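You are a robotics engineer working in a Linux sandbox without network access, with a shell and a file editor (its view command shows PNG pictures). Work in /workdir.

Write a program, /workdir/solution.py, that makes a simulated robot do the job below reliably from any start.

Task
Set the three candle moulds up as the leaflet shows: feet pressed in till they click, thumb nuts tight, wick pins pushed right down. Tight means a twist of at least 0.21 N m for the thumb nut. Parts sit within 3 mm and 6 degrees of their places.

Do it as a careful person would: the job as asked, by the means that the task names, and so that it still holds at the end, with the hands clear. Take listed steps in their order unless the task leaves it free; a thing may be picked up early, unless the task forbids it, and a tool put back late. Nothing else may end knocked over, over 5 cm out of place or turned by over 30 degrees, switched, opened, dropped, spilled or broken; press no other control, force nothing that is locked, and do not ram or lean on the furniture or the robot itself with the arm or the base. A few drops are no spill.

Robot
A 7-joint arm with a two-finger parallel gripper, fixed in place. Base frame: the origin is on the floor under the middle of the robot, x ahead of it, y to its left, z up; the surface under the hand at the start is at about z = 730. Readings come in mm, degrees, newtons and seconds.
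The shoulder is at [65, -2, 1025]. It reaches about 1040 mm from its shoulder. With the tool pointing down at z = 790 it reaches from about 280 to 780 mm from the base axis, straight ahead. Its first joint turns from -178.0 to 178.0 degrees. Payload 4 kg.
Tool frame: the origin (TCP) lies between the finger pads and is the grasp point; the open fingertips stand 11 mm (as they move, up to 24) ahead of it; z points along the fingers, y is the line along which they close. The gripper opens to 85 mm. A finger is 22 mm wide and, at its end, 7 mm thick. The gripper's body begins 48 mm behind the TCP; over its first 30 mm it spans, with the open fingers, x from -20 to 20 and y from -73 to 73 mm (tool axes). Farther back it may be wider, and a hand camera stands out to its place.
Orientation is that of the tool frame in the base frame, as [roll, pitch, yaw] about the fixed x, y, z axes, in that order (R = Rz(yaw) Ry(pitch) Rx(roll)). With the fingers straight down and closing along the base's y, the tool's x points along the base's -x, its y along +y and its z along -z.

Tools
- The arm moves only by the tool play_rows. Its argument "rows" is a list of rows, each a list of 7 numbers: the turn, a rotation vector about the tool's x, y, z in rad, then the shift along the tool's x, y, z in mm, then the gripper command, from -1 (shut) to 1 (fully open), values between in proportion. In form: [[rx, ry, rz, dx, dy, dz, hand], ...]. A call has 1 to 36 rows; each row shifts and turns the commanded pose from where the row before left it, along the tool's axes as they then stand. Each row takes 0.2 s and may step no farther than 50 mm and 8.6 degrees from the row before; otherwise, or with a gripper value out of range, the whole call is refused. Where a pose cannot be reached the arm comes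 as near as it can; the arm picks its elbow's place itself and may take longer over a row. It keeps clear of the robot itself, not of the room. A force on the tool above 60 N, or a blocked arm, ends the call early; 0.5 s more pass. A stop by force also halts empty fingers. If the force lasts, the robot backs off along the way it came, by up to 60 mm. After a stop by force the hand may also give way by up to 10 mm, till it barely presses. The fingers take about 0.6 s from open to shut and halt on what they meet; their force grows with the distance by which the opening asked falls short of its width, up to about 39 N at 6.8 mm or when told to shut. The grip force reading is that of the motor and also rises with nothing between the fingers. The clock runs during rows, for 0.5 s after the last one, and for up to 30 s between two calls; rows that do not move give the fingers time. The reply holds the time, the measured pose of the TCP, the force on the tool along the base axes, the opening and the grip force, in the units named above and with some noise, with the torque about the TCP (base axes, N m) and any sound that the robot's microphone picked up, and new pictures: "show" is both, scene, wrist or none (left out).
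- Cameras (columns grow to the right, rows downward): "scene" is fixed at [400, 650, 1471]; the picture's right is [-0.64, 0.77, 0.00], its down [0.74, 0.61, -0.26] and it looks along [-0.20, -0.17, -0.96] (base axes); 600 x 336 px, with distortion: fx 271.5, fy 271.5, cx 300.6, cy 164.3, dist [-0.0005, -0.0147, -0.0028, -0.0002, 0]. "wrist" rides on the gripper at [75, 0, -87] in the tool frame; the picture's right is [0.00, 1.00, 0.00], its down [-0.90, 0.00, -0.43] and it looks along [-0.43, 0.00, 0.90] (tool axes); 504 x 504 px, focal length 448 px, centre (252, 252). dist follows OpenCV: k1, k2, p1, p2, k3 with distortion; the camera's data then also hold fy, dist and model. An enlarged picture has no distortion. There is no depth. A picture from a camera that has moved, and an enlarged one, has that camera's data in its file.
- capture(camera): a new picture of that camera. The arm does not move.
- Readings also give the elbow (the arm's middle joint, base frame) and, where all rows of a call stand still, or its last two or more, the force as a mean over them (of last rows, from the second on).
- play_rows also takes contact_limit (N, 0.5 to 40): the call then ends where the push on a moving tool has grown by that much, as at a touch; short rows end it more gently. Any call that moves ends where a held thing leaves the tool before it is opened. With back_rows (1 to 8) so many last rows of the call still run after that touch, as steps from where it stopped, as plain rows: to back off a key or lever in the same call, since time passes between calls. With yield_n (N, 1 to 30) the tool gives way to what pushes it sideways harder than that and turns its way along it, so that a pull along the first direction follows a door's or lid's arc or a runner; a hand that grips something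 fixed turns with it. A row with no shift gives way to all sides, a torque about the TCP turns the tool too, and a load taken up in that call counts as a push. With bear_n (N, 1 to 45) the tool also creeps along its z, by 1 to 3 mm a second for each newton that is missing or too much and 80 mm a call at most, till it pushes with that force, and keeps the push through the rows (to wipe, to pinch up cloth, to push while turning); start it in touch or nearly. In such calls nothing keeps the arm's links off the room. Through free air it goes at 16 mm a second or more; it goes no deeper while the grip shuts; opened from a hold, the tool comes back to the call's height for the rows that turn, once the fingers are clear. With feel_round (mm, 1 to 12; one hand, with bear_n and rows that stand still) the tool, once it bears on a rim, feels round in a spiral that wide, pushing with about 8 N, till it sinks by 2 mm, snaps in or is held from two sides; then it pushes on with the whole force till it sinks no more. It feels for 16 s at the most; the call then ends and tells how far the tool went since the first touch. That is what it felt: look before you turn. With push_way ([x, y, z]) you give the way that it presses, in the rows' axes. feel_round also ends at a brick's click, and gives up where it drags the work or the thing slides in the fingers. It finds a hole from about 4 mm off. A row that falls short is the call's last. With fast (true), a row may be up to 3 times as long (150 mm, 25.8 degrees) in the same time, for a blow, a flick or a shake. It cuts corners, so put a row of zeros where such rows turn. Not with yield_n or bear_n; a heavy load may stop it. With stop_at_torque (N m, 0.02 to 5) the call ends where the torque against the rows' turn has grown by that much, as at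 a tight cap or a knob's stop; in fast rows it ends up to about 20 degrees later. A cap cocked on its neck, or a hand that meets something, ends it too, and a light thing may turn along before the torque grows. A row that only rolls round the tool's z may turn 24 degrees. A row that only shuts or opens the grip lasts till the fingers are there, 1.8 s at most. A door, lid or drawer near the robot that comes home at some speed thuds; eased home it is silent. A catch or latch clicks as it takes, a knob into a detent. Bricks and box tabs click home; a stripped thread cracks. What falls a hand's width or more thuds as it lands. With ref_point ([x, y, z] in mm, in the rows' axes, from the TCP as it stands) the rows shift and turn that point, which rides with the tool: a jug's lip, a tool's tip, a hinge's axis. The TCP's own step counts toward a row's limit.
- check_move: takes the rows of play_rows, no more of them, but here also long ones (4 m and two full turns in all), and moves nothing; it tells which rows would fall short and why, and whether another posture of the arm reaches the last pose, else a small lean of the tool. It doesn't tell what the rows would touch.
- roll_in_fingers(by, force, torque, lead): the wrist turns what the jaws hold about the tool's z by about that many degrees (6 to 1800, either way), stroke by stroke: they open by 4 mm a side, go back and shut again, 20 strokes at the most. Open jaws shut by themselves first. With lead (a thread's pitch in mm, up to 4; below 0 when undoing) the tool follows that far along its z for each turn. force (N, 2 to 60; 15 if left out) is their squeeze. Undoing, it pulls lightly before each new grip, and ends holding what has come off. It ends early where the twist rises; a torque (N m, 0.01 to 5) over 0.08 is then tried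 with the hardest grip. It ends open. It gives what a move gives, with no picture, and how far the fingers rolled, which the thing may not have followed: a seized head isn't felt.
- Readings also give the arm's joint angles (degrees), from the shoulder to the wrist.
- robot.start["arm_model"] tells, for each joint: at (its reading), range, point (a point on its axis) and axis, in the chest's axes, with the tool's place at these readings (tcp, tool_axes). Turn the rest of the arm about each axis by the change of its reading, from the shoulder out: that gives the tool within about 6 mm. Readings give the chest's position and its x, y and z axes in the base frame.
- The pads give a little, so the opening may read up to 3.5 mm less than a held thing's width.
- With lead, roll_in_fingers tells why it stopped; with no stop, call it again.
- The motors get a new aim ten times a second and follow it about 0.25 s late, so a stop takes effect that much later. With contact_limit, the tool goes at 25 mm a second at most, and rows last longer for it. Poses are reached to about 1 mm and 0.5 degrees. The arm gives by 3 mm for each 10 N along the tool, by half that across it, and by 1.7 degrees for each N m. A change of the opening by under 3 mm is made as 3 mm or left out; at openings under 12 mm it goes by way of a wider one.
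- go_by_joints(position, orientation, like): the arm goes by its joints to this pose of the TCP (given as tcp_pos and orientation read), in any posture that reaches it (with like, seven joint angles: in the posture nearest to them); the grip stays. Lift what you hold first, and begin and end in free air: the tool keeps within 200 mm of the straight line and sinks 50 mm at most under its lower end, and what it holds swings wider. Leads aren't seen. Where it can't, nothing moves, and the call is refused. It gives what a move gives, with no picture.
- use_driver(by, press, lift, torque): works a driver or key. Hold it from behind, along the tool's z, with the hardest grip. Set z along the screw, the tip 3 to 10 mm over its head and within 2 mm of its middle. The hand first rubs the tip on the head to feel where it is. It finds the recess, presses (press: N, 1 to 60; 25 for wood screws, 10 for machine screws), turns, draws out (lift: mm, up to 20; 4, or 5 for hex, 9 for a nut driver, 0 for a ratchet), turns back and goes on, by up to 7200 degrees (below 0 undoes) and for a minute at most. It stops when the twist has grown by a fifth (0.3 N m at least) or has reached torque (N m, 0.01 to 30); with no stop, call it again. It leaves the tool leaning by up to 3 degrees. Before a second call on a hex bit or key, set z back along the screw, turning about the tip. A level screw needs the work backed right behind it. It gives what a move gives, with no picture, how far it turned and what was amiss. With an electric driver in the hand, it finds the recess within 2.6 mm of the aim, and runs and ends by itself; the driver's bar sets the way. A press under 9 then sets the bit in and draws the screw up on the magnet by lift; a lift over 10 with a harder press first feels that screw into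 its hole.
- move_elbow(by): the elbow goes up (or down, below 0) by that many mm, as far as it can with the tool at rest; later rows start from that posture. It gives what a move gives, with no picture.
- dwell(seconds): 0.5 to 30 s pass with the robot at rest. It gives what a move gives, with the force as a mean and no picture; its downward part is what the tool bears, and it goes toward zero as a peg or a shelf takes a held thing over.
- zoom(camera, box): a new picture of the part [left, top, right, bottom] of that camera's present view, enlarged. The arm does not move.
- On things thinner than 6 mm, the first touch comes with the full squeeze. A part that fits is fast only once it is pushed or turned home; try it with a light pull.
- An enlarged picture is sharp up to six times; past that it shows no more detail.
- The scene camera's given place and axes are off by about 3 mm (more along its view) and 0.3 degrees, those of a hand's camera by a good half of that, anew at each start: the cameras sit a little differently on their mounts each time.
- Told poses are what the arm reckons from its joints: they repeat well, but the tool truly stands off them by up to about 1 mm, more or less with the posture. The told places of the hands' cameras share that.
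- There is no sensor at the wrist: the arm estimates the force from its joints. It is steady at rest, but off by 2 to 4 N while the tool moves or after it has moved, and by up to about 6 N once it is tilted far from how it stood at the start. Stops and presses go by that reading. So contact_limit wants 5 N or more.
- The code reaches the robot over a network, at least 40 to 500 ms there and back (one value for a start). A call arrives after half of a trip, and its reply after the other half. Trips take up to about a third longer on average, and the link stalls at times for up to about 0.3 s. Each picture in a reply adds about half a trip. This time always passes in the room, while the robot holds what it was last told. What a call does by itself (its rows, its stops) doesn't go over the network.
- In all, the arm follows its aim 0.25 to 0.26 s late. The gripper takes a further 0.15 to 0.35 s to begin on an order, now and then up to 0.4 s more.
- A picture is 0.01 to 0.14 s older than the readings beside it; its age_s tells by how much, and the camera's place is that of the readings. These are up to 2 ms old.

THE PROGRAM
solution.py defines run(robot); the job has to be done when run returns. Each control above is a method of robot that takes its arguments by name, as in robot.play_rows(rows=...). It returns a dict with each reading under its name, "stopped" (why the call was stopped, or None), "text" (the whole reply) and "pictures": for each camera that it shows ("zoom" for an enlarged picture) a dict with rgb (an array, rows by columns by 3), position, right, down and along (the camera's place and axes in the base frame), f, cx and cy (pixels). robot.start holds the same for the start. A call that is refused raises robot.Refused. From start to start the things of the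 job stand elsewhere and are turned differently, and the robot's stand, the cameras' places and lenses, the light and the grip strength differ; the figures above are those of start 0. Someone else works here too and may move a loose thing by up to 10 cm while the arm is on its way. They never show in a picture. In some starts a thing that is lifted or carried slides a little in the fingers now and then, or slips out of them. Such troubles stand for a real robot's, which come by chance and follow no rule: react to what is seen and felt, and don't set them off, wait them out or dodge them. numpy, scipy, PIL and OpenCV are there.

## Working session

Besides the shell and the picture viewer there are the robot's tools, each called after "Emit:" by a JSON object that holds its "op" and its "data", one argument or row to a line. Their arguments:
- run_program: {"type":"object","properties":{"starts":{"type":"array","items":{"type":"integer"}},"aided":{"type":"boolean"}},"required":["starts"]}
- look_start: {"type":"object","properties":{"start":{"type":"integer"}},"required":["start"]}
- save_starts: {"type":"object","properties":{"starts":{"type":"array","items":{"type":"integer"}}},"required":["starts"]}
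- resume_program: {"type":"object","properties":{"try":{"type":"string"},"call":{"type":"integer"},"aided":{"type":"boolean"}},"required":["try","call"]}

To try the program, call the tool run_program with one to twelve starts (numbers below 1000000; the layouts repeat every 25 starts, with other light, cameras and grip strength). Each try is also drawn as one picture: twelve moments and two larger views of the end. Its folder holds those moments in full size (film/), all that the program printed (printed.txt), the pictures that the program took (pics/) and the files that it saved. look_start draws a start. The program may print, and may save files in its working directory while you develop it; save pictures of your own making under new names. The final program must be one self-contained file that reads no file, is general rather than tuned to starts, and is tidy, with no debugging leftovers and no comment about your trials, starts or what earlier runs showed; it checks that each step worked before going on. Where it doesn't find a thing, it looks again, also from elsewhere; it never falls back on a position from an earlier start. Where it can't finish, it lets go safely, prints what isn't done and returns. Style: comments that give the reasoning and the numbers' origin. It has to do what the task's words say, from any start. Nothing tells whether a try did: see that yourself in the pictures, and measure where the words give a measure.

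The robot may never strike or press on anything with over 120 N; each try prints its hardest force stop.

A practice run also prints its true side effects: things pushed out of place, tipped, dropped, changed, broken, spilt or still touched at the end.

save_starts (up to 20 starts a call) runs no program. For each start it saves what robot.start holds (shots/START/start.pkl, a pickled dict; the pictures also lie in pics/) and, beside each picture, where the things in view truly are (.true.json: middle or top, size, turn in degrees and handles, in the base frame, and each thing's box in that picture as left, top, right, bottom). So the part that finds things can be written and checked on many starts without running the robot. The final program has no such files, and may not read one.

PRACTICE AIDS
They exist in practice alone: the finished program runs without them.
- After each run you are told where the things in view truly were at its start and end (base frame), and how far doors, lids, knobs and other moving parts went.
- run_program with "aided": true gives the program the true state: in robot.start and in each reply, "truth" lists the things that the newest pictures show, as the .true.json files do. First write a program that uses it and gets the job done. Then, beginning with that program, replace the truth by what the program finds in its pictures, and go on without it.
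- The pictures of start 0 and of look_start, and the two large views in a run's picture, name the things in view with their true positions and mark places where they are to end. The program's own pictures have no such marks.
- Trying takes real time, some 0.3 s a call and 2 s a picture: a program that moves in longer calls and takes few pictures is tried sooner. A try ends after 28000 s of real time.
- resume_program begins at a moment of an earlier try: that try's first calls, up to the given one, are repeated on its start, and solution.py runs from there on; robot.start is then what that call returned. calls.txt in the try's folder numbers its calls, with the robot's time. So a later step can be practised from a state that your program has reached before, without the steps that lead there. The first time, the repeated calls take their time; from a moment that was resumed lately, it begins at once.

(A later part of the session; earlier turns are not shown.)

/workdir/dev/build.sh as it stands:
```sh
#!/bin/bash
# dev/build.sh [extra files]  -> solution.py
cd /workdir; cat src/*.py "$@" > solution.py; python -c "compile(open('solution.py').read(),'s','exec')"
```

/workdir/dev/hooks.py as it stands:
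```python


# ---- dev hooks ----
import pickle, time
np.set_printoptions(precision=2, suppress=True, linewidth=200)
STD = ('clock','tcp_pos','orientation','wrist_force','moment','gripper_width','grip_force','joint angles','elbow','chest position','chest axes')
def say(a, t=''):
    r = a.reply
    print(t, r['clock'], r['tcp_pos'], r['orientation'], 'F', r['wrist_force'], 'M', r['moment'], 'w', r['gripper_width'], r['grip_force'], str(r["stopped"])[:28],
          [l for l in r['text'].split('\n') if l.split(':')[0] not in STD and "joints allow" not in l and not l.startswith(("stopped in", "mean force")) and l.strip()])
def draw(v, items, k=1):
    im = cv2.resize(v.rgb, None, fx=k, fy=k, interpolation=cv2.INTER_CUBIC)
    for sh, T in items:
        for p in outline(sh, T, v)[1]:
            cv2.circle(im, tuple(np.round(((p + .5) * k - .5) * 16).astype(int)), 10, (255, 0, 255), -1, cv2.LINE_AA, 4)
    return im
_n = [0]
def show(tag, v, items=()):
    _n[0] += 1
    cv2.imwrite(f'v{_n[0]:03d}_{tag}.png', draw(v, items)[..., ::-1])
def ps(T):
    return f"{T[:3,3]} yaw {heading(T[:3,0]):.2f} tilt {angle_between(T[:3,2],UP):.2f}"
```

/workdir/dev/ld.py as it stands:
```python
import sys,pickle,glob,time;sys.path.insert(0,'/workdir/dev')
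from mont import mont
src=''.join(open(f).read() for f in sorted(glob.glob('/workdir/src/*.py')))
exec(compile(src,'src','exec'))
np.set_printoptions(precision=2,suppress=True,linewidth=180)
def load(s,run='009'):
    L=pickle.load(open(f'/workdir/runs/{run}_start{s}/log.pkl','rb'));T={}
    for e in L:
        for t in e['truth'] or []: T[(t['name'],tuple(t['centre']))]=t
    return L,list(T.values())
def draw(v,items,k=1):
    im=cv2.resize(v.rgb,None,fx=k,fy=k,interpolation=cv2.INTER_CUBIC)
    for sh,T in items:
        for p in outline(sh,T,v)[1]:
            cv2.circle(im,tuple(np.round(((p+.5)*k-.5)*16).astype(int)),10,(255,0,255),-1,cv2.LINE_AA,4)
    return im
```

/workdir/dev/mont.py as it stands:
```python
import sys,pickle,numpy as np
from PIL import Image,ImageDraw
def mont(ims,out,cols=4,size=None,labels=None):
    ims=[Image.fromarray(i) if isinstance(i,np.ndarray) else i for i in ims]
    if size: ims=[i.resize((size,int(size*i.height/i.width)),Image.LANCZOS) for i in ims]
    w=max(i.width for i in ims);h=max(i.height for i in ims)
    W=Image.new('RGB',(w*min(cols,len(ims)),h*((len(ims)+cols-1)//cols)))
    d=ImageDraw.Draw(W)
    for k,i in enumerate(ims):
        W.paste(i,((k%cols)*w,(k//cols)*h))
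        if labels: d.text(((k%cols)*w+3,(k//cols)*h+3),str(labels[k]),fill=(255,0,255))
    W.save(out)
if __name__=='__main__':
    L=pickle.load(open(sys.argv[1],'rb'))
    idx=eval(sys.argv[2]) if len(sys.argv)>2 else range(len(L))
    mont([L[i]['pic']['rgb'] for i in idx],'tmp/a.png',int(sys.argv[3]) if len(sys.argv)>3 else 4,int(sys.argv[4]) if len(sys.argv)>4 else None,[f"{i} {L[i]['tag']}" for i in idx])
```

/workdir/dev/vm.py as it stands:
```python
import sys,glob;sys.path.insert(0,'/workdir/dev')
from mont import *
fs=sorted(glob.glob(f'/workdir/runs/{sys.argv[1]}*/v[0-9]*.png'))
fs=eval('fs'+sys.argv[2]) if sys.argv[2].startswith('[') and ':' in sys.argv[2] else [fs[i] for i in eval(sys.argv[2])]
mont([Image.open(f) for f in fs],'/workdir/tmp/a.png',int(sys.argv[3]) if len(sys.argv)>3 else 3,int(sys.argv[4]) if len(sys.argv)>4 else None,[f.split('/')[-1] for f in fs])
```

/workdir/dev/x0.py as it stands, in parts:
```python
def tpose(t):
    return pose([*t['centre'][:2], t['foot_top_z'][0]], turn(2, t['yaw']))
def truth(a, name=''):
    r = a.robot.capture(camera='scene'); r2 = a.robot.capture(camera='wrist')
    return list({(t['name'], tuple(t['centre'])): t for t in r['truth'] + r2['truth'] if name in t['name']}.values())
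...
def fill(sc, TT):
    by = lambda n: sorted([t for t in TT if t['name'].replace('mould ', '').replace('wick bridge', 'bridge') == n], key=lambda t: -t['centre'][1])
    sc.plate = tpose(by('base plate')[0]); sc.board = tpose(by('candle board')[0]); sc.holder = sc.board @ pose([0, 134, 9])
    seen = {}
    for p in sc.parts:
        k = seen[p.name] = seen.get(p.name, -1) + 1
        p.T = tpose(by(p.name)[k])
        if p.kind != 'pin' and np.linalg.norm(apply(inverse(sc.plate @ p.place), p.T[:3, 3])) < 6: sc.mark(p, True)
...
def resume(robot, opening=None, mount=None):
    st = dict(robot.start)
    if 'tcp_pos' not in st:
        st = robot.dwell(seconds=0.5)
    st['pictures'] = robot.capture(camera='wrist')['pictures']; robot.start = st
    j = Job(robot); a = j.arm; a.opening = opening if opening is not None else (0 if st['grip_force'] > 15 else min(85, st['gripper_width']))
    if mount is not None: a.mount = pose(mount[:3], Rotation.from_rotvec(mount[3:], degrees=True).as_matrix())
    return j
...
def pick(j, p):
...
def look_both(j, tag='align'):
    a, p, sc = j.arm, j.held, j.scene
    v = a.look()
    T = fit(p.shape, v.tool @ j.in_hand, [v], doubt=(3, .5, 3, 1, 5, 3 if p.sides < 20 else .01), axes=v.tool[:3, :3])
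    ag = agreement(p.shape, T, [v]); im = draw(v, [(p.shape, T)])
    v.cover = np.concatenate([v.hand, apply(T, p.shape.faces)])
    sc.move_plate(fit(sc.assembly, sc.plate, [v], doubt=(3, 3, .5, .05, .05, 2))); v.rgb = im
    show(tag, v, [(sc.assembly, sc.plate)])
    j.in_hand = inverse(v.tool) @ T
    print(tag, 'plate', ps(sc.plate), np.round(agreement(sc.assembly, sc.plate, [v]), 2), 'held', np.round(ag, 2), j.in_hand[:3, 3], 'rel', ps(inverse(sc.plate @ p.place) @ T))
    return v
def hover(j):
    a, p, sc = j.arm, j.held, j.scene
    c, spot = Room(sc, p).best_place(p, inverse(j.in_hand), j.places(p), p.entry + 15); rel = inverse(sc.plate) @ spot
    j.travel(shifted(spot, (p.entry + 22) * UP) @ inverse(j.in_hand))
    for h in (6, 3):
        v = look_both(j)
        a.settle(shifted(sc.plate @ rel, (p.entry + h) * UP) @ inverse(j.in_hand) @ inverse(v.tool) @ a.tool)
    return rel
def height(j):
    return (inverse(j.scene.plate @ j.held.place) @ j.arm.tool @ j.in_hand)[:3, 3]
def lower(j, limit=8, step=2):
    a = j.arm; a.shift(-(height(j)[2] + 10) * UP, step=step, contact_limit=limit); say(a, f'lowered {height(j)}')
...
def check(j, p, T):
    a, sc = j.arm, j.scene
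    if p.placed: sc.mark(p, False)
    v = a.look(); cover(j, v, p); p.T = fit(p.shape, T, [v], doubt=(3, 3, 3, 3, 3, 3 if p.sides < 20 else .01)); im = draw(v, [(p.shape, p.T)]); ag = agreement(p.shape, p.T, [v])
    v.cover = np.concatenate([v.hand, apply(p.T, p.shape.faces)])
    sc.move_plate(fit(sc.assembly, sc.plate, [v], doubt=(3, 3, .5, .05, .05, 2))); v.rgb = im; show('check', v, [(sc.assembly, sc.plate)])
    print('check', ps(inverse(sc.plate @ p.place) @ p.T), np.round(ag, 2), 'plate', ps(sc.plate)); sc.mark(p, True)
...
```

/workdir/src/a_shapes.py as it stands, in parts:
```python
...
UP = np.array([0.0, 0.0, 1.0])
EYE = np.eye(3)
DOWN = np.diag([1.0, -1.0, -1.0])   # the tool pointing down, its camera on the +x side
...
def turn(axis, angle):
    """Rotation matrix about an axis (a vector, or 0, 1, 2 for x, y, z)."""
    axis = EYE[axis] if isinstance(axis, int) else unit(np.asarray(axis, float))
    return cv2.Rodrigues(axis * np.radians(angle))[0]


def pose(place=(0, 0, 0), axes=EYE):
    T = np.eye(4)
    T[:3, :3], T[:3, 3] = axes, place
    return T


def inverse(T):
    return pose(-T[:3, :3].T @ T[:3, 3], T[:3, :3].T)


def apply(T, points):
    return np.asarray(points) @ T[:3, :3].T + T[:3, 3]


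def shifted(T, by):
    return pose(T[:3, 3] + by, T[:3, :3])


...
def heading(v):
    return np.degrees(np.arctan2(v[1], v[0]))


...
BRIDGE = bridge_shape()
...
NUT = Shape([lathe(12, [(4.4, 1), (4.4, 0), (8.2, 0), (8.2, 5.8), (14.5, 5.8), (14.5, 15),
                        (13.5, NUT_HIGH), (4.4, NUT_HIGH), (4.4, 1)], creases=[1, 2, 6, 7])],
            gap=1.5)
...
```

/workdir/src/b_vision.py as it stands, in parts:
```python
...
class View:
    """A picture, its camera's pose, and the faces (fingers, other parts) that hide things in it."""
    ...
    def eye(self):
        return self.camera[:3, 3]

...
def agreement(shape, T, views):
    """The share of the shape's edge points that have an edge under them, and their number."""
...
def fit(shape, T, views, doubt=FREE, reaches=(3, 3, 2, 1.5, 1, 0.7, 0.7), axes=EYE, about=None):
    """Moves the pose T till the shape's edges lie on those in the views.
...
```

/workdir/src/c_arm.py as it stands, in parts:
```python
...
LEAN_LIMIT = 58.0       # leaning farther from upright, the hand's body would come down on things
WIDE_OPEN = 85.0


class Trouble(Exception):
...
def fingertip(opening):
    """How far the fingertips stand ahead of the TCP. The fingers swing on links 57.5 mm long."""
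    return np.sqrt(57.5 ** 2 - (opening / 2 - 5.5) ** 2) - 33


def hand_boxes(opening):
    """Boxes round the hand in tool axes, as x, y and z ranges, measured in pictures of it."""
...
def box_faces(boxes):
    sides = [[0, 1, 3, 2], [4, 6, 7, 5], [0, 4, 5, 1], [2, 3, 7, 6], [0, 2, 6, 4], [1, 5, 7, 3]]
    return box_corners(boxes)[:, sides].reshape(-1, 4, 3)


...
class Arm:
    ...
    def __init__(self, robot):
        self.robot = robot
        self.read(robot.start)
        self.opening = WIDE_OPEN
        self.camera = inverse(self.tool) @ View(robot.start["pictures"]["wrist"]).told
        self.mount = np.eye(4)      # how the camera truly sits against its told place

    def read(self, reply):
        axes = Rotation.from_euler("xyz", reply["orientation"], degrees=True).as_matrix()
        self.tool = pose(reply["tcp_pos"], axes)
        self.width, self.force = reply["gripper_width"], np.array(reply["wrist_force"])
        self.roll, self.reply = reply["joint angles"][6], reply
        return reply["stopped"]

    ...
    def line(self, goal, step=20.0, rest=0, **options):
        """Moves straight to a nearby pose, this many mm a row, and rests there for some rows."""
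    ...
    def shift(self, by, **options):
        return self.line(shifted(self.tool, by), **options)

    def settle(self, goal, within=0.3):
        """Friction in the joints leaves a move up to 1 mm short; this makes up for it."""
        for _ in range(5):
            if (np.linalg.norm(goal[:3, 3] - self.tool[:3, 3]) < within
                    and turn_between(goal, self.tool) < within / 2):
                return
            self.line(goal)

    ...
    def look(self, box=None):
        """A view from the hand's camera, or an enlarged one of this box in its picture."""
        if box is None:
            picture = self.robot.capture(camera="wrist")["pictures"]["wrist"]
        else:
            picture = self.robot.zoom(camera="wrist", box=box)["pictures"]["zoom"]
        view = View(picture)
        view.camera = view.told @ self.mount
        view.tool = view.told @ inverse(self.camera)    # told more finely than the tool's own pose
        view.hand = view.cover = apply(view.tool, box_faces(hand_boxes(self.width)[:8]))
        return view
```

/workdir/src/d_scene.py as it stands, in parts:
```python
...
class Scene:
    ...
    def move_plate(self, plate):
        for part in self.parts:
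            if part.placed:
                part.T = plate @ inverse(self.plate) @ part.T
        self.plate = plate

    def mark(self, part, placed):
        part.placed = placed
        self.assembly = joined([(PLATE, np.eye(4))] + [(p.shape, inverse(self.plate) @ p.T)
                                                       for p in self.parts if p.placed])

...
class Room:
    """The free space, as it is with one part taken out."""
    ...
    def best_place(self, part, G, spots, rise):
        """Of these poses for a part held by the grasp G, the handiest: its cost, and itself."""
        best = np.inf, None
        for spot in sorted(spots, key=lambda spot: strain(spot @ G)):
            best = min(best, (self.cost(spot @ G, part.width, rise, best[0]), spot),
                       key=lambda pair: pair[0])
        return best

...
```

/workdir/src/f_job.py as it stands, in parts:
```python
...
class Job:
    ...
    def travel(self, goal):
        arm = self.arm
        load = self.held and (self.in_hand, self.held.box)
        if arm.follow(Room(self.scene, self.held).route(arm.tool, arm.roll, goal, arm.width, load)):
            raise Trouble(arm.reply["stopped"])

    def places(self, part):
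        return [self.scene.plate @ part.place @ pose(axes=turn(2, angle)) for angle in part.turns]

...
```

View /workdir/tmp/a.png

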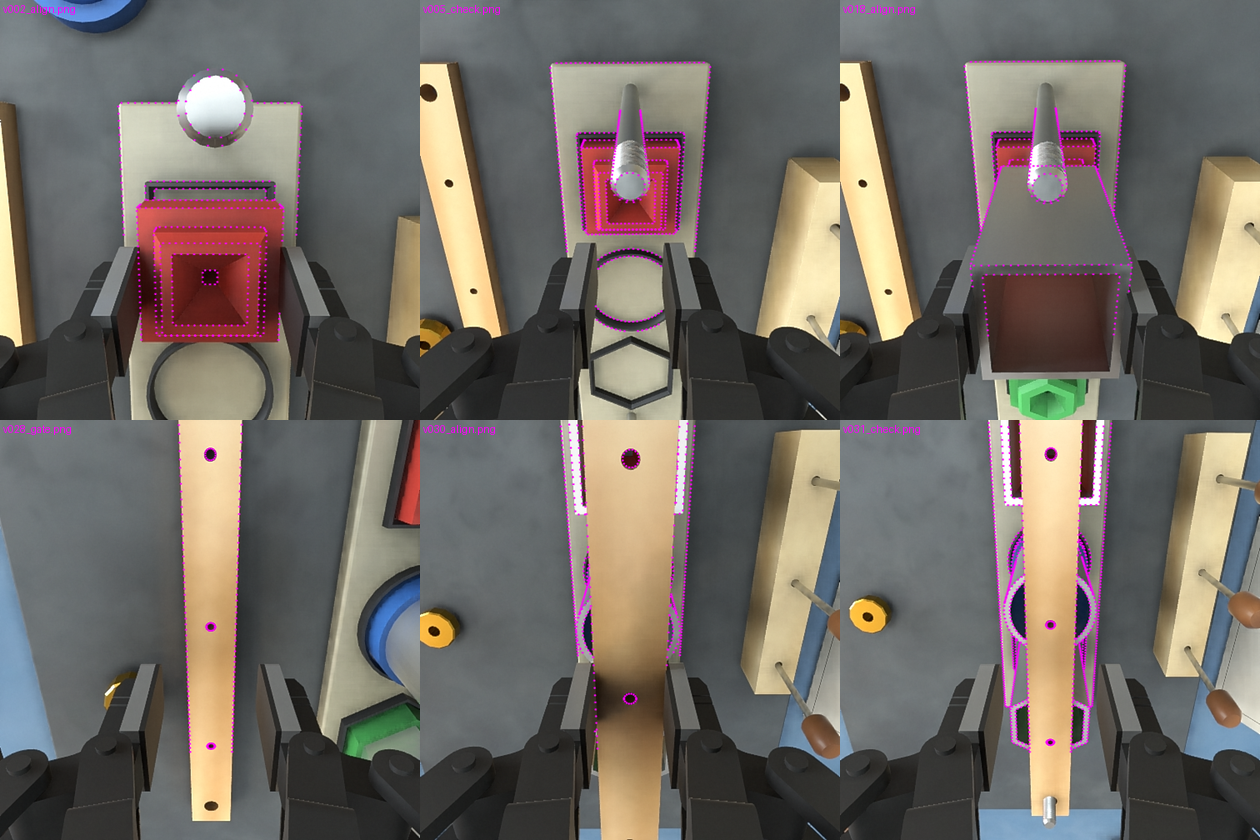

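```bash
cd /workdir
python - <<'E'
s=open('dev/x0.py').read()
a=s.index('def hover'); b=s.index('def height')
s=s[:a]+'''def hover(j):
    a, p, sc = j.arm, j.held, j.scene
    c, spot = Room(sc, p).best_place(p, inverse(j.in_hand), j.places(p), p.entry + 15); rel = inverse(sc.plate) @ spot
    j.travel(shifted(spot, (p.entry + 32) * UP) @ inverse(j.in_hand))
    for hs in ((26, 20, 15), (11, 8, 5, 2)):
        v = look_both(j); fix = inverse(v.tool) @ a.tool
        for h in hs:
            a.line(shifted(sc.plate @ rel, (p.entry + h) * UP) @ inverse(j.in_hand) @ fix); print('   glide', height(j), end='')
        print()
    return rel
'''+s[b:]
s=s.replace("sc.move_plate(fit(sc.assembly, sc.plate, [v], doubt=(3, 3, .5, .05, .05, 2)))","sc.move_plate(fit(sc.assembly, pose([*sc.plate[:2, 3], 739], turn(2, heading(sc.plate[:3, 0]))), [v], doubt=(3, 3, .5, .01, .01, 2)))")
s+='''
M19 = [-0.19, -0.03, -3.97, -0.09, 0.07, 0.03]
'''
open('dev/x0.py','w').write(s)
E
cat > dev/x1.py <<'E'

def run(robot):
    j = resume(robot, mount=M19); a = j.arm; sc = j.scene
    fill(sc, truth(a))
    p = sc.parts[7]
    pick(j, p); rel = hover(j); lower(j, 6); v = look_both(j)
    for i in range(4):
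        a.read(robot.roll_in_fingers(by=360, force=15, torque=0.25, lead=1.25)); say(a, f'roll {height(j)}'); print({k: v for k, v in a.reply.items() if k not in STD + ('text', 'pictures', 'truth')})
        v = a.look(); T = fit(NUT, v.tool @ j.in_hand, [v]); show('roll', v, [(NUT, T)]); print(ps(inverse(sc.plate @ p.place) @ T))
E
dev/build.sh dev/hooks.py dev/x0.py dev/x1.py; tail -2 runs/012_start19/calls.txt
```

```text
248 364.0 s play_rows
249 364.3 s capture
```

Emit:
{"op": "resume_program", "data": {
  "try": "012_start19",
  "call": 248,
  "aided": true
}}

```text
start 19: the program ran to its end; ended at 540 s after 40 calls; force stops 0; side effects: none; picture: runs/013_start19/film.png
truly, at the start (base frame, mm): square mould tube middle [587.0, 103.0, 779.0], turned 106.0 degrees; wick pin middle [554.0, 430.0, 799.0], turned -90.0 degrees; round mould tube middle [276.0, 227.0, 779.0], turned 80.0 degrees; wick pin middle [554.0, 371.0, 799.0], turned -90.0 degrees; six-sided mould tube middle [346.0, 176.0, 779.0], turned 92.0 degrees; wick pin middle [554.0, 309.0, 799.0], turned -90.0 degrees; wick bridge middle [348.0, 370.0, 746.0], turned -90.0 degrees; square mould foot middle [448.0, 638.0, 753.0], turned 162.0 degrees; round mould foot middle [399.0, 565.0, 753.0], turned -170.0 degrees; six-sided mould foot middle [338.0, 651.0, 753.0], turned -2.0 degrees; thumb nut middle [285.0, 574.0, 747.0], turned 52.0 degrees; thumb nut middle [306.0, 325.0, 747.0], turned 168.0 degrees; mould base plate middle [450.0, 370.0, 809.0], turned -90.0 degrees; candle mould board middle [420.0, 370.0, 754.0], turned -90.0 degrees; candle mould leaflet middle [706.0, 435.0, 863.0], turned -91.0 degrees
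truly, at the end (base frame, mm): square mould tube middle [451.0, 445.0, 808.0], turned 90.0 degrees; wick pin middle [554.0, 430.0, 799.0], turned -90.0 degrees; round mould tube middle [450.0, 370.0, 808.0], turned 46.0 degrees; six-sided mould tube middle [450.0, 295.0, 808.0], turned 90.0 degrees; wick bridge middle [450.0, 369.0, 855.0], turned -90.0 degrees; square mould foot middle [450.0, 445.0, 765.0], turned -180.0 degrees; round mould foot middle [450.0, 370.0, 765.0], turned -146.0 degrees; thumb nut middle [450.0, 494.0, 872.0], turned -72.0 degrees; thumb nut middle [306.0, 325.0, 747.0], turned 168.0 degrees; mould base plate middle [450.0, 370.0, 809.0], turned -90.0 degrees; candle mould board middle [420.0, 370.0, 754.0], turned -90.0 degrees; candle mould leaflet middle [706.0, 435.0, 863.0], turned -91.0 degrees; folded yellow t-shirt middle [631.0, 805.0, 761.0], turned -89.0 degrees; folded yellow t-shirt middle [630.0, 796.0, 740.0], turned -91.0 degrees
== thumb nut plan 5.5 pitch 0 0.87 s
gate [285.95 574.17 738.84] yaw 54.38 tilt 0.21 [  0.72 161.  ]
down 385.8 [285.8, 573.8, 769.0] [179.9, 0.2, 69.2] F [-0.1, -0.6, 0.2] M [0.23, -0.02, 0.01] w 39.2 0.0 None []
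shut 387.2 [285.8, 573.9, 769.0] [179.9, 0.2, 69.7] F [0.2, -0.4, -0.1] M [0.2, 0.01, 0.03] w 29.9 41.8 None []
align plate [451.22 370.02 739.18] yaw -89.74 tilt 0.00 [  0.77 606.  ] held [  0.84 152.  ] [-0.19  0.59 31.06] rel [ 0.51 -0.37 47.41] yaw 32.52 tilt 0.45
   glide [ 0.6  -0.32 43.46]   glide [ 1.01 -1.26 36.27]   glide [ 1.38 -0.55 32.96]
align plate [451.56 369.74 739.29] yaw -89.73 tilt 0.00 [  0.75 545.  ] held [  0.94 152.  ] [-0.04  0.67 30.86] rel [ 0.21  0.36 33.07] yaw 35.64 tilt 0.32
   glide [ 1.85 -1.3  27.44]   glide [ 0.17 -1.23 25.95]   glide [ 1.   -1.28 21.45]   glide [ 0.53 -0.95 19.54]
lowered [ 0.4  -1.3   6.24] 405.8 [450.1, 493.6, 899.4] [-179.7, 0.0, -53.7] F [-0.3, -1.5, 1.1] M [0.37, -0.1, 0.23] w 29.9 42.2 stopped in row 10: the force []
align plate [451.16 369.88 739.52] yaw -89.71 tilt 0.00 [  0.82 515.  ] held [  0.97 147.  ] [ 0.08  0.75 30.76] rel [-0.48  0.21  6.66] yaw 32.58 tilt 0.39
roll [ 0.34 -0.86  4.51] 438.8 [450.1, 494.1, 897.8] [-179.9, -0.2, -53.3] F [0.3, -1.2, 0.7] M [0.17, -0.16, 0.02] w 44.6 0.0 None ['fingers rolled: 360.0', 'strokes: 3']
{'stopped': None, 'mean force': [0.56, -1.12, 0.66], 'fingers rolled': 360.0, 'strokes': 3}
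[-0.49  0.42  5.57] yaw 34.12 tilt 0.18
roll [ 0.54 -0.78  4.22] 472.2 [450.1, 494.1, 897.5] [180.0, -0.6, -53.7] F [-0.9, -0.6, 0.2] M [0.32, -0.19, 0.02] w 44.6 0.1 None ['fingers rolled: 360.0', 'strokes: 3']
{'stopped': None, 'mean force': [-1.58, -0.8, -0.16], 'fingers rolled': 360.0, 'strokes': 3}
[-0.45  0.23  4.08] yaw 33.49 tilt 0.18
roll [ 0.63 -0.72  3.22] 505.6 [450.1, 494.1, 896.5] [180.0, -0.8, -53.6] F [-0.9, -1.8, 0.1] M [0.49, -0.21, -0.02] w 44.6 0.0 None ['fingers rolled: 360.0', 'strokes: 3']
{'stopped': None, 'mean force': [-0.99, -1.73, 0.13], 'fingers rolled': 360.0, 'strokes': 3}
[-0.25  0.26  2.83] yaw 33.21 tilt 0.23
roll [ 0.51 -0.99  2.63] 539.0 [450.3, 494.3, 895.9] [179.2, -0.4, -53.6] F [0.6, -0.2, -0.6] M [0.13, 0.03, -0.13] w 44.6 0.0 None ['fingers rolled: 360.0', 'strokes: 3']
{'stopped': None, 'mean force': [0.53, -0.22, -0.6], 'fingers rolled': 360.0, 'strokes': 3}
[-0.1   0.37  1.63] yaw 33.00 tilt 0.29
```

```bash
cd /workdir && python - <<'E'
exec(open('/workdir/dev/ld.py').read())
for s in (0,17):
    L,T=load(s); C=[];A=[];b=[]
    for e in L[:-1]:
        v=View(e['pic']); c=inverse(pose(e['p'],e['R']))@v.told
        print(e['tag'],e['p'],round(heading(e['R'][:,0])),c[:3,3],Rotation.from_matrix(c[:3,:3]).as_euler('xyz',degrees=True))
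        A.append(np.c_[e['R'],EYE]);b.append(v.told[:3,3]-e['p'])
    x,res=np.linalg.lstsq(np.concatenate(A),np.concatenate(b),rcond=None)[:2];print(x,res)
E
```

```text
sweep [ 306.5  480.  1079.3] 63 [ 74.17  -0.02 -87.05] [-25.54  -0.05  90.16]
survey [ 308.3  591.6 1078.4] 67 [ 74.33  -0.17 -87.76] [-25.38   0.01  90.1 ]
survey [ 303.8  393.6 1079.6] 58 [ 74.32  -0.64 -87.08] [-25.53   0.07  90.  ]
survey [ 296.8  199.1 1079.2] 40 [ 74.44   0.54 -87.36] [-25.61   0.01  90.08]
survey [ 289.3   16.8 1079.7] 5 [ 74.74   0.43 -86.84] [-25.57   0.08  90.03]
survey [ 530.4   18.2 1079.6] 2 [ 73.93   0.14 -87.28] [-25.38  -0.03  89.96]
survey [ 532.2  207.  1079.2] 24 [ 74.03   0.59 -87.06] [-25.46  -0.06  90.15]
survey [ 537.   400.5 1079.4] 40 [ 73.23  -0.19 -86.84] [-25.43  -0.1   90.09]
survey [ 541.3  595.3 1078.4] 51 [ 74.12  -0.58 -87.52] [-25.39  -0.03  90.04]
cal [450.1 318.8 914. ] -96 [ 75.52   0.91 -87.06] [-25.49  -0.09  90.04]
cal [451.  319.6 915. ] -6 [ 74.22   0.79 -86.3 ] [-25.59   0.01  90.13]
cal [449.9 319.3 914.5] 84 [ 74.47  -0.48 -86.97] [-25.51  -0.    89.9 ]
cal [450.  319.3 914.5] 175 [ 75.35  -0.66 -86.86] [-25.47  -0.02  90.16]
[ 74.89   0.06 -86.92  -0.68  -0.52  -0.09] [3.66]
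sweep [ 500.1 -273.4 1079.7] -32 [ 74.6   -0.88 -87.12] [-25.57   0.04  90.  ]
sweep [ 567.6  -37.2 1079.1] -4 [ 74.97  -1.15 -87.34] [-25.43  -0.19  89.95]
survey [ 447.3  349.8 1078.7] 42 [ 75.5   -1.13 -86.77] [-25.45  -0.15  90.02]
survey [ 441.3  158.3 1079.5] 22 [ 75.24  -1.15 -86.64] [-25.56  -0.02  89.97]
survey [ 439.5  -26.9 1079.2] -4 [ 75.23  -0.87 -86.82] [-25.56  -0.04  90.02]
survey [ 443.6 -215.2 1079.7] -29 [ 74.56  -1.38 -87.14] [-25.49   0.06  89.92]
survey [ 682.3 -218.  1078.1] -19 [ 74.65  -0.35 -87.5 ] [-25.38  -0.02  90.04]
survey [ 680.   -29.6 1079.3] -2 [ 74.93  -0.67 -86.97] [-25.55  -0.03  89.98]
survey [ 680.2  162.6 1079.4] 15 [ 75.03  -0.21 -86.76] [-25.53  -0.02  90.04]
survey [ 684.1  354.2 1078.1] 30 [ 74.89  -1.37 -86.72] [-25.47  -0.25  89.98]
cal [599.5  70.7 914.6] -128 [ 74.51   0.28 -87.31] [-25.51  -0.01  89.99]
cal [599.6  70.4 914.8] -38 [ 74.76  -0.54 -86.84] [-25.53   0.01  90.02]
cal [599.   70.7 914.5] 53 [ 75.42  -0.01 -87.2 ] [-25.43  -0.02  90.1 ]
cal [599.5  69.9 914.5] 142 [ 75.73   0.65 -86.8 ] [-25.45  -0.01  90.02]
[ 75.09  -0.13 -87.29  -0.     0.77  -0.32] [3.21]
```

```bash
cd /workdir && python - <<'E'
exec(open('/workdir/dev/ld.py').read())
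for s in (1,2,4,5,9,14,16,18,20,22):
    L,T=load(s); A=[];b=[];r=[]
    for e in L[:-1]:
        v=View(e['pic']); c=inverse(pose(e['p'],e['R']))@v.told
        A.append(np.c_[e['R'],EYE]);b.append(v.told[:3,3]-e['p']);r.append(Rotation.from_matrix(c[:3,:3]).as_euler('xyz',degrees=True))
    x,res=np.linalg.lstsq(np.concatenate(A),np.concatenate(b),rcond=None)[:2];print(s,x,res,np.mean(r,0),e['pic']['f'])
s=open('src/c_arm.py').read()
s=s.replace('''WIDE_OPEN = 85.0
''','''WIDE_OPEN = 85.0
CAMERA = pose((75, 0, -87), turn(2, 90) @ turn(0, -25.5))   # in the tool, as the manual gives it
''')
s=s.replace('''        self.read(robot.start)
        self.opening = WIDE_OPEN
        self.camera = inverse(self.tool) @ View(robot.start["pictures"]["wrist"]).told
        self.mount = np.eye(4)      # how the camera truly sits against its told place
''','''        self.opening = WIDE_OPEN
        self.mount = np.eye(4)      # how the camera truly sits against its told place
        self.offset = np.eye(4)     # from the tool's told pose to the one that the camera's implies
        self.sounds = ""
        self.read(robot.start)
''')
s=s.replace('''        self.tool = pose(reply["tcp_pos"], axes)
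''','''        self.tool = pose(reply["tcp_pos"], axes) @ self.offset
        self.sounds += " ".join(line for line in reply["text"].splitlines() if "heard" in line)
''')
s=s.replace('''        view.tool = view.told @ inverse(self.camera)    # told more finely than the tool's own pose
        view.hand = view.cover = apply(view.tool, box_faces(hand_boxes(self.width)[:8]))
''','''        # The told poses of tool and camera differ by up to 1 mm, by the posture. Things are
        # measured from the camera's, so the tool's is brought into line with that.
        tool = view.told @ inverse(CAMERA)
        self.offset, self.tool = self.offset @ inverse(self.tool) @ tool, tool
        view.hand = view.cover = apply(tool, box_faces(hand_boxes(self.width)[:8]))
''')
open('src/c_arm.py','w').write(s)
s=open('dev/x0.py').read()
s=s.replace('v.tool','a.tool').replace('; fix = inverse(a.tool) @ a.tool','').replace(' @ fix)',')')
open('dev/x0.py','w').write(s)
E
cat > dev/x1.py <<'E'

def run(robot):
    j = resume(robot, mount=M19); a = j.arm; sc = j.scene
    fill(sc, truth(a)); p = sc.parts[7]
    for i in range(2):
        a.read(robot.roll_in_fingers(by=1080, force=15, torque=0.26, lead=1.25)); say(a, f'roll'); print({k: v for k, v in a.reply.items() if k not in STD + ('text', 'pictures', 'truth')})
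        print([(t['name'], t['centre'], t['yaw']) for t in truth(a) if 'nut' in t['name'] or 'plate' in t['name']])
    a.opening = 44; a.shift(60 * UP); check(j, p, sc.plate @ p.place)
    p = sc.parts[8]; p.T = tpose([t for t in truth(a, 'nut') if t['centre'][2] < 800][0])
    pick(j, p); rel = hover(j); lower(j, 6); v = look_both(j)
    for i in range(2):
        a.read(robot.roll_in_fingers(by=1800, force=15, torque=0.26, lead=1.25)); say(a, f'roll'); print({k: v for k, v in a.reply.items() if k not in STD + ('text', 'pictures', 'truth')})
    j.held = None; a.opening = 44; a.shift(60 * UP); check(j, p, sc.plate @ p.place)
E
dev/build.sh dev/hooks.py dev/x0.py dev/x1.py; tail -3 runs/013_start19/calls.txt; head -2 runs/013_start19/calls.txt
```

```text
1 [ 75.09   0.05 -87.07   0.65   0.2   -0.34] [2.3] [-25.45   0.01  89.97] 448.4
2 [ 75.11   0.03 -87.2   -0.64  -0.23  -0.23] [2.12] [-25.54  -0.02  90.04] 448.4
4 [ 74.98   0.29 -87.15  -0.67  -0.19   0.06] [5.35] [-25.57   0.02  90.14] 448.4
5 [ 75.17  -0.07 -87.71  -0.01  -0.67  -0.67] [3.78] [-25.52   0.02  90.09] 448.4
9 [ 75.12  -0.   -87.26  -0.56  -0.1   -0.26] [1.47] [-25.5   -0.03  89.92] 448.4
14 [ 75.    -0.01 -87.14  -0.76  -0.22  -0.14] [1.74] [-25.5   -0.01  89.97] 448.4
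16 [ 75.11  -0.04 -87.33   0.47   0.7   -0.47] [2.39] [-25.49   0.02  89.82] 448.4
18 [ 75.18   0.06 -86.98  -0.39  -0.54  -0.26] [4.31] [-25.46  -0.02  90.07] 448.4
20 [ 74.91  -0.05 -87.34  -0.53   0.65  -0.18] [3.39] [-25.51  -0.01  89.97] 448.4
22 [ 74.95  -0.06 -87.04  -0.19  -0.54   0.03] [2.49] [-25.39   0.05  90.03] 448.4
286 505.9 s capture
287 539.0 s roll_in_fingers
288 539.2 s capture
1 0.2 s capture
2 0.7 s capture
```

Emit:
{"op": "resume_program", "data": {
  "try": "013_start19",
  "call": 287,
  "aided": true
}}

```text
start 19: the program crashed; ended at 540 s after 3 calls; force stops 0; side effects: none; picture: runs/014_start19/film.png
truly, at the start (base frame, mm): square mould tube middle [587.0, 103.0, 779.0], turned 106.0 degrees; wick pin middle [554.0, 430.0, 799.0], turned -90.0 degrees; round mould tube middle [276.0, 227.0, 779.0], turned 80.0 degrees; wick pin middle [554.0, 371.0, 799.0], turned -90.0 degrees; six-sided mould tube middle [346.0, 176.0, 779.0], turned 92.0 degrees; wick pin middle [554.0, 309.0, 799.0], turned -90.0 degrees; wick bridge middle [348.0, 370.0, 746.0], turned -90.0 degrees; square mould foot middle [448.0, 638.0, 753.0], turned 162.0 degrees; round mould foot middle [399.0, 565.0, 753.0], turned -170.0 degrees; six-sided mould foot middle [338.0, 651.0, 753.0], turned -2.0 degrees; thumb nut middle [285.0, 574.0, 747.0], turned 52.0 degrees; thumb nut middle [306.0, 325.0, 747.0], turned 168.0 degrees; mould base plate middle [450.0, 370.0, 809.0], turned -90.0 degrees; candle mould board middle [420.0, 370.0, 754.0], turned -90.0 degrees; candle mould leaflet middle [706.0, 435.0, 863.0], turned -91.0 degrees
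truly, at the end (base frame, mm): square mould tube middle [451.0, 445.0, 808.0], turned 90.0 degrees; wick pin middle [554.0, 430.0, 799.0], turned -90.0 degrees; round mould tube middle [450.0, 370.0, 808.0], turned 46.0 degrees; six-sided mould tube middle [450.0, 295.0, 808.0], turned 90.0 degrees; wick bridge middle [450.0, 369.0, 855.0], turned -90.0 degrees; square mould foot middle [450.0, 445.0, 765.0], turned -180.0 degrees; round mould foot middle [450.0, 370.0, 765.0], turned -146.0 degrees; thumb nut middle [450.0, 494.0, 872.0], turned -72.0 degrees; thumb nut middle [306.0, 325.0, 747.0], turned 168.0 degrees; mould base plate middle [450.0, 370.0, 809.0], turned -90.0 degrees; candle mould board middle [420.0, 370.0, 754.0], turned -90.0 degrees; candle mould leaflet middle [706.0, 435.0, 863.0], turned -91.0 degrees; folded yellow t-shirt middle [631.0, 805.0, 761.0], turned -89.0 degrees; folded yellow t-shirt middle [630.0, 796.0, 740.0], turned -91.0 degrees
Traceback (most recent call last):
  File "solution.py", line 900, in run
    fill(sc, truth(a)); p = sc.parts[7]
    ~~~~^^^^^^^^^^^^^^
  File "solution.py", line 819, in fill
    p.T = tpose(by(p.name)[k])
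                ~~~~~~~~~~^^^
IndexError: list index out of range
```

```bash
cd /workdir && python - <<'E'
s=open('dev/x0.py').read()
s=s.replace("        p.T = tpose(by(p.name)[k])\n","""        if p.kind == 'pin': p.T = sc.holder @ pose([60 * (k - 1), 0, 0]); continue
        p.T = tpose(by(p.name)[k]) if k < len(by(p.name)) else sc.plate @ p.place
""")
open('dev/x0.py','w').write(s)
E
dev/build.sh dev/hooks.py dev/x0.py dev/x1.py
```

```text
(no output)
```

Emit:
{"op": "resume_program", "data": {
  "try": "013_start19",
  "call": 287,
  "aided": true
}}

```text
start 19: the program ran to its end; ended at 805 s after 43 calls; force stops 0; side effects: none; picture: runs/015_start19/film.png
truly, at the start (base frame, mm): square mould tube middle [587.0, 103.0, 779.0], turned 106.0 degrees; wick pin middle [554.0, 430.0, 799.0], turned -90.0 degrees; round mould tube middle [276.0, 227.0, 779.0], turned 80.0 degrees; wick pin middle [554.0, 371.0, 799.0], turned -90.0 degrees; six-sided mould tube middle [346.0, 176.0, 779.0], turned 92.0 degrees; wick pin middle [554.0, 309.0, 799.0], turned -90.0 degrees; wick bridge middle [348.0, 370.0, 746.0], turned -90.0 degrees; square mould foot middle [448.0, 638.0, 753.0], turned 162.0 degrees; round mould foot middle [399.0, 565.0, 753.0], turned -170.0 degrees; six-sided mould foot middle [338.0, 651.0, 753.0], turned -2.0 degrees; thumb nut middle [285.0, 574.0, 747.0], turned 52.0 degrees; thumb nut middle [306.0, 325.0, 747.0], turned 168.0 degrees; mould base plate middle [450.0, 370.0, 809.0], turned -90.0 degrees; candle mould board middle [420.0, 370.0, 754.0], turned -90.0 degrees; candle mould leaflet middle [706.0, 435.0, 863.0], turned -91.0 degrees
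truly, at the end (base frame, mm): square mould tube middle [449.0, 445.0, 808.0], turned 91.0 degrees; wick pin middle [554.0, 429.0, 799.0], turned -90.0 degrees; round mould tube middle [449.0, 370.0, 808.0], turned 46.0 degrees; wick pin middle [554.0, 371.0, 799.0], turned -90.0 degrees; six-sided mould tube middle [450.0, 295.0, 808.0], turned 90.0 degrees; wick pin middle [554.0, 309.0, 799.0], turned -90.0 degrees; wick bridge middle [449.0, 370.0, 862.0], turned -89.0 degrees; square mould foot middle [449.0, 445.0, 765.0], turned -179.0 degrees; round mould foot middle [449.0, 370.0, 765.0], turned -145.0 degrees; six-sided mould foot middle [450.0, 295.0, 765.0], turned -90.0 degrees; thumb nut middle [448.0, 494.0, 868.0], turned -145.0 degrees; thumb nut middle [451.0, 247.0, 885.0], turned -59.0 degrees; mould base plate middle [449.0, 370.0, 809.0], turned -90.0 degrees; candle mould board middle [420.0, 370.0, 754.0], turned -90.0 degrees; candle mould leaflet middle [706.0, 435.0, 863.0], turned -91.0 degrees; candle tin lid middle [680.0, 110.0, 737.0], turned -90.0 degrees
humb nut', [450.0, 494.0, 870.0], -144.0), ('thumb nut', [306.0, 325.0, 747.0], 168.0), ('mould base plate', [450.0, 370.0, 809.0], -90.0)]
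roll 635.5 [450.8, 494.1, 894.8] [179.6, -0.4, -124.5] F [-1.1, -0.9, -0.1] M [0.19, -0.36, -0.06] w 29.5 42.2 it has come off its thread a ['fingers rolled: 360.0', 'strokes: 3', 'stopped: it has come off its thread and is still held']
{'stopped': 'it has come off its thread and is still held', 'fingers rolled': 360.0, 'strokes': 3}
[('thumb nut', [450.0, 494.0, 868.0], -145.0), ('thumb nut', [306.0, 325.0, 747.0], 168.0), ('mould base plate', [450.0, 370.0, 809.0], -90.0)]
check [ 0.05  0.57 -1.32] yaw -1.82 tilt 1.16 [  0.71 146.  ] plate [449.91 370.09 738.77] yaw -89.09 tilt 0.00
== thumb nut plan 5.5 pitch 0 0.88 s
gate [306.66 325.32 738.83] yaw 160.33 tilt 0.28 [  0.65 161.  ]
down 660.1 [306.0, 325.2, 768.7] [-179.8, 0.0, 55.1] F [-0.7, -2.4, 0.5] M [0.59, -0.22, -0.05] w 38.9 0.2 None []
shut 661.8 [306.2, 325.2, 768.9] [-179.8, 0.0, 55.1] F [-0.5, -2.5, 0.5] M [0.61, -0.21, -0.06] w 29.5 41.7 None []
align plate [449.73 370.15 738.9 ] yaw -89.38 tilt 0.00 [  0.65 920.  ] held [  0.92 156.  ] [-1.05  0.01 30.07] rel [-0.36  1.41 48.31] yaw 146.39 tilt 0.88
   glide [-0.3  -0.01 42.91]   glide [ 0.86  0.02 37.01]   glide [ 0.51 -0.15 33.01]
align plate [449.66 370.64 738.84] yaw -89.45 tilt 0.00 [  0.61 814.  ] held [  0.93 150.  ] [-0.86  0.03 29.83] rel [-0.   -0.45 33.11] yaw 148.56 tilt 0.42
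   glide [-0.59  0.32 27.73]   glide [ 0.12  0.41 25.63]   glide [-0.76 -1.21 22.43]   glide [ 0.51  0.62 19.02]
lowered [ 0.31  0.53 16.12] 678.8 [451.1, 244.9, 907.9] [-179.9, -1.2, -38.9] F [0.0, -1.2, 0.5] M [0.39, 0.01, 0.1] w 29.5 41.1 stopped in row 5: the force  []
align plate [449.54 370.25 739.09] yaw -89.43 tilt 0.00 [  0.66 705.  ] held [  0.94 150.  ] [-0.7   0.01 29.63] rel [ 1.11  0.93 16.14] yaw 149.33 tilt 0.65
roll 743.0 [451.0, 245.7, 909.0] [-179.3, 0.8, -179.0] F [-0.6, -2.1, 0.0] M [0.59, -0.23, -0.07] w 44.3 0.1 None ['fingers rolled: 860.0', 'strokes: 6']
{'stopped': None, 'mean force': [-0.71, -2.09, 0.25], 'fingers rolled': 860.0, 'strokes': 6}
roll 803.3 [450.4, 245.8, 912.4] [-179.3, 0.9, -179.2] F [0.4, -3.9, -0.4] M [0.66, 0.03, 0.04] w 44.3 0.0 None ['fingers rolled: 720.0', 'strokes: 5']
{'stopped': None, 'mean force': [0.44, -3.8, -0.44], 'fingers rolled': 720.0, 'strokes': 5}
check [-0.1   0.48 -3.94] yaw 0.04 tilt 2.18 [  0.23 142.  ] plate [449.89 370.55 739.05] yaw -89.58 tilt 0.00
```

```bash
cd /workdir && head -4 runs/015_start19/printed.txt | cut -c1-400; python dev/vm.py 015 "[0,2,3,4,5]" 3 440
```

```text
roll 602.8 [450.9, 494.1, 895.0] [179.3, -0.5, -124.3] F [0.0, -1.8, 0.2] M [0.42, -0.05, -0.08] w 44.6 0.1 None ['fingers rolled: 790.0', 'strokes: 5']
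{'stopped': None, 'mean force': [0.05, -1.77, 0.05], 'fingers rolled': 790.0, 'strokes': 5}
[('thumb nut', [450.0, 494.0, 870.0], -144.0), ('thumb nut', [306.0, 325.0, 747.0], 168.0), ('mould base plate', [450.0, 370.0, 809.0], -90.0)]
roll 635.5 [450.8, 494.1, 894.8] [179.6, -0.4, -124.5] F [-1.1, -0.9, -0.1] M [0.19, -0.36, -0.06] w 29.5 42.2 it has come off its thread a ['fingers rolled: 360.0', 'strokes: 3', 'stopped: it has come off its thread and is still held']
```

View /workdir/tmp/a.png

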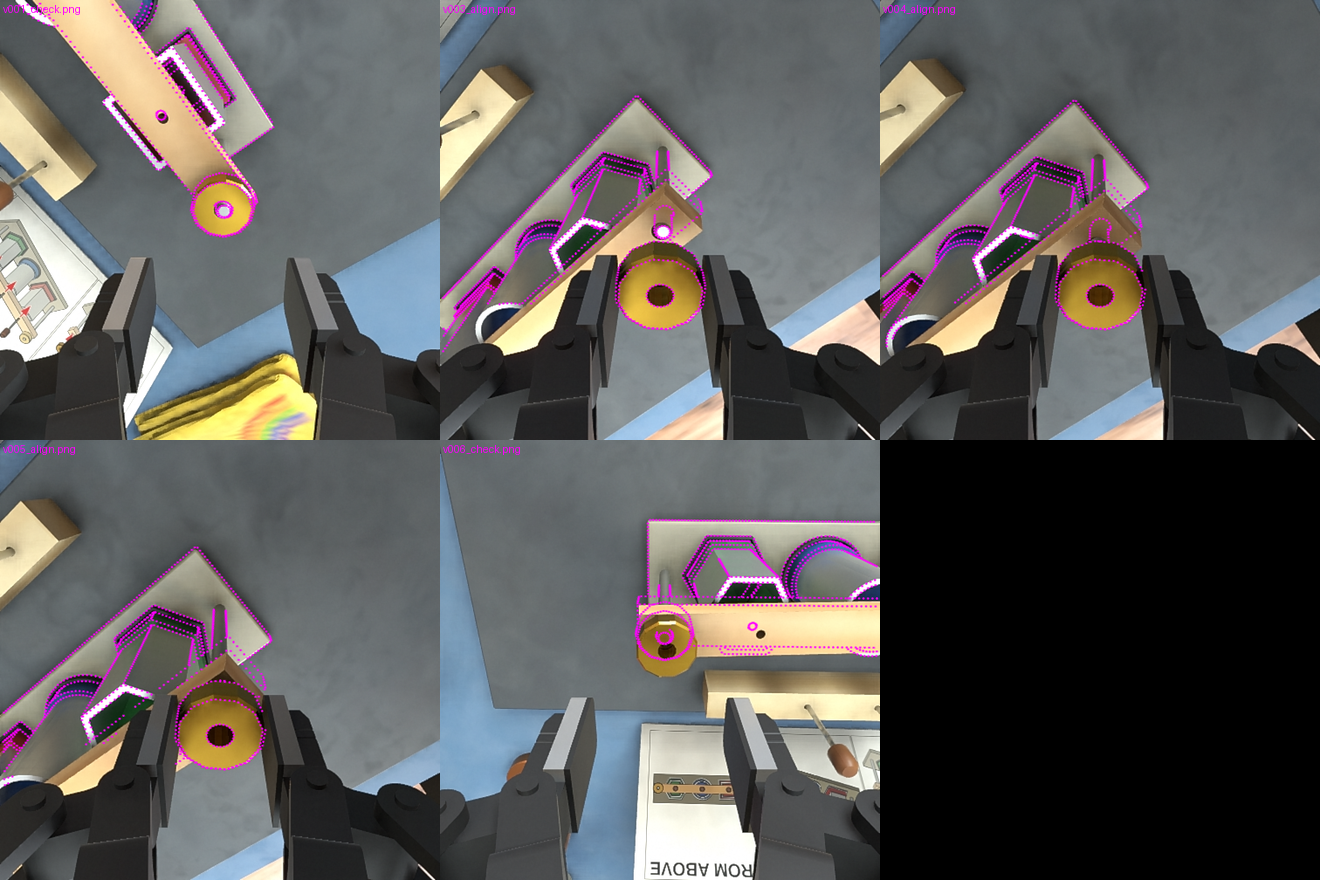

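```bash
cd /workdir
cat > dev/x1.py <<'E'

def nutlook(j, p, h):
    a, sc = j.arm, j.scene
    if p.placed: sc.mark(p, False)
    T0 = a.tool; a.opening = 44; a.shift(25 * UP); v = a.look()
    T = pose((sc.plate @ p.place)[:3, 3] + h * UP, turn(2, heading(a.tool[:3, 0]) + 15))
    T = fit(NUT, T, [v], doubt=(2, 2, 2, .1, .1, 10)); im = draw(v, [(NUT, T)]); ag = agreement(NUT, T, [v])
    v.cover = np.concatenate([v.hand, apply(T, NUT.faces)])
    sc.move_plate(fit(sc.assembly, sc.plate, [v], doubt=(3, 3, .5, .01, .01, 2))); v.rgb = im; show('nut', v, [(sc.assembly, sc.plate)])
    print('nutlook', ps(inverse(sc.plate @ p.place) @ T), np.round(ag, 2), 'truth', [(t['name'][-5:], t['centre'], t['yaw'], t['tilt']) for t in a.robot.capture(camera='wrist')['truth'] if 'nut' in t['name'] or 'bridge' in t['name']])
    p.T = T; sc.mark(p, True)
    goal = pose(T[:3, 3] + UP * (3.5 + fingertip(29)), turn(2, heading(a.tool[:3, 0])) @ DOWN); a.line(goal); a.settle(goal)
def roll(j, by, torque):
    a = j.arm; a.read(a.robot.roll_in_fingers(by=by, force=15, torque=torque, lead=1.25)); say(a, f'roll {by} {torque}'); a.opening = 44
    return a.reply
def run(robot):
    j = resume(robot, mount=M19); a = j.arm; sc = j.scene
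    fill(sc, truth(a)); p = sc.parts[7]
    nutlook(j, p, 2.4); roll(j, 480, .26); nutlook(j, p, .7); a.shift(50 * UP)
    p = sc.parts[8]; p.T = tpose([t for t in truth(a, 'nut') if t['centre'][2] < 800][0])
    pick(j, p); rel = hover(j); lower(j, 6); v = look_both(j); j.held = None
    roll(j, 720, .26); nutlook(j, p, 4.6); roll(j, 720, .26); nutlook(j, p, 2.1); roll(j, 480, .26); nutlook(j, p, .4)
E
dev/build.sh dev/hooks.py dev/x0.py dev/x1.py
```

```text
(no output)
```

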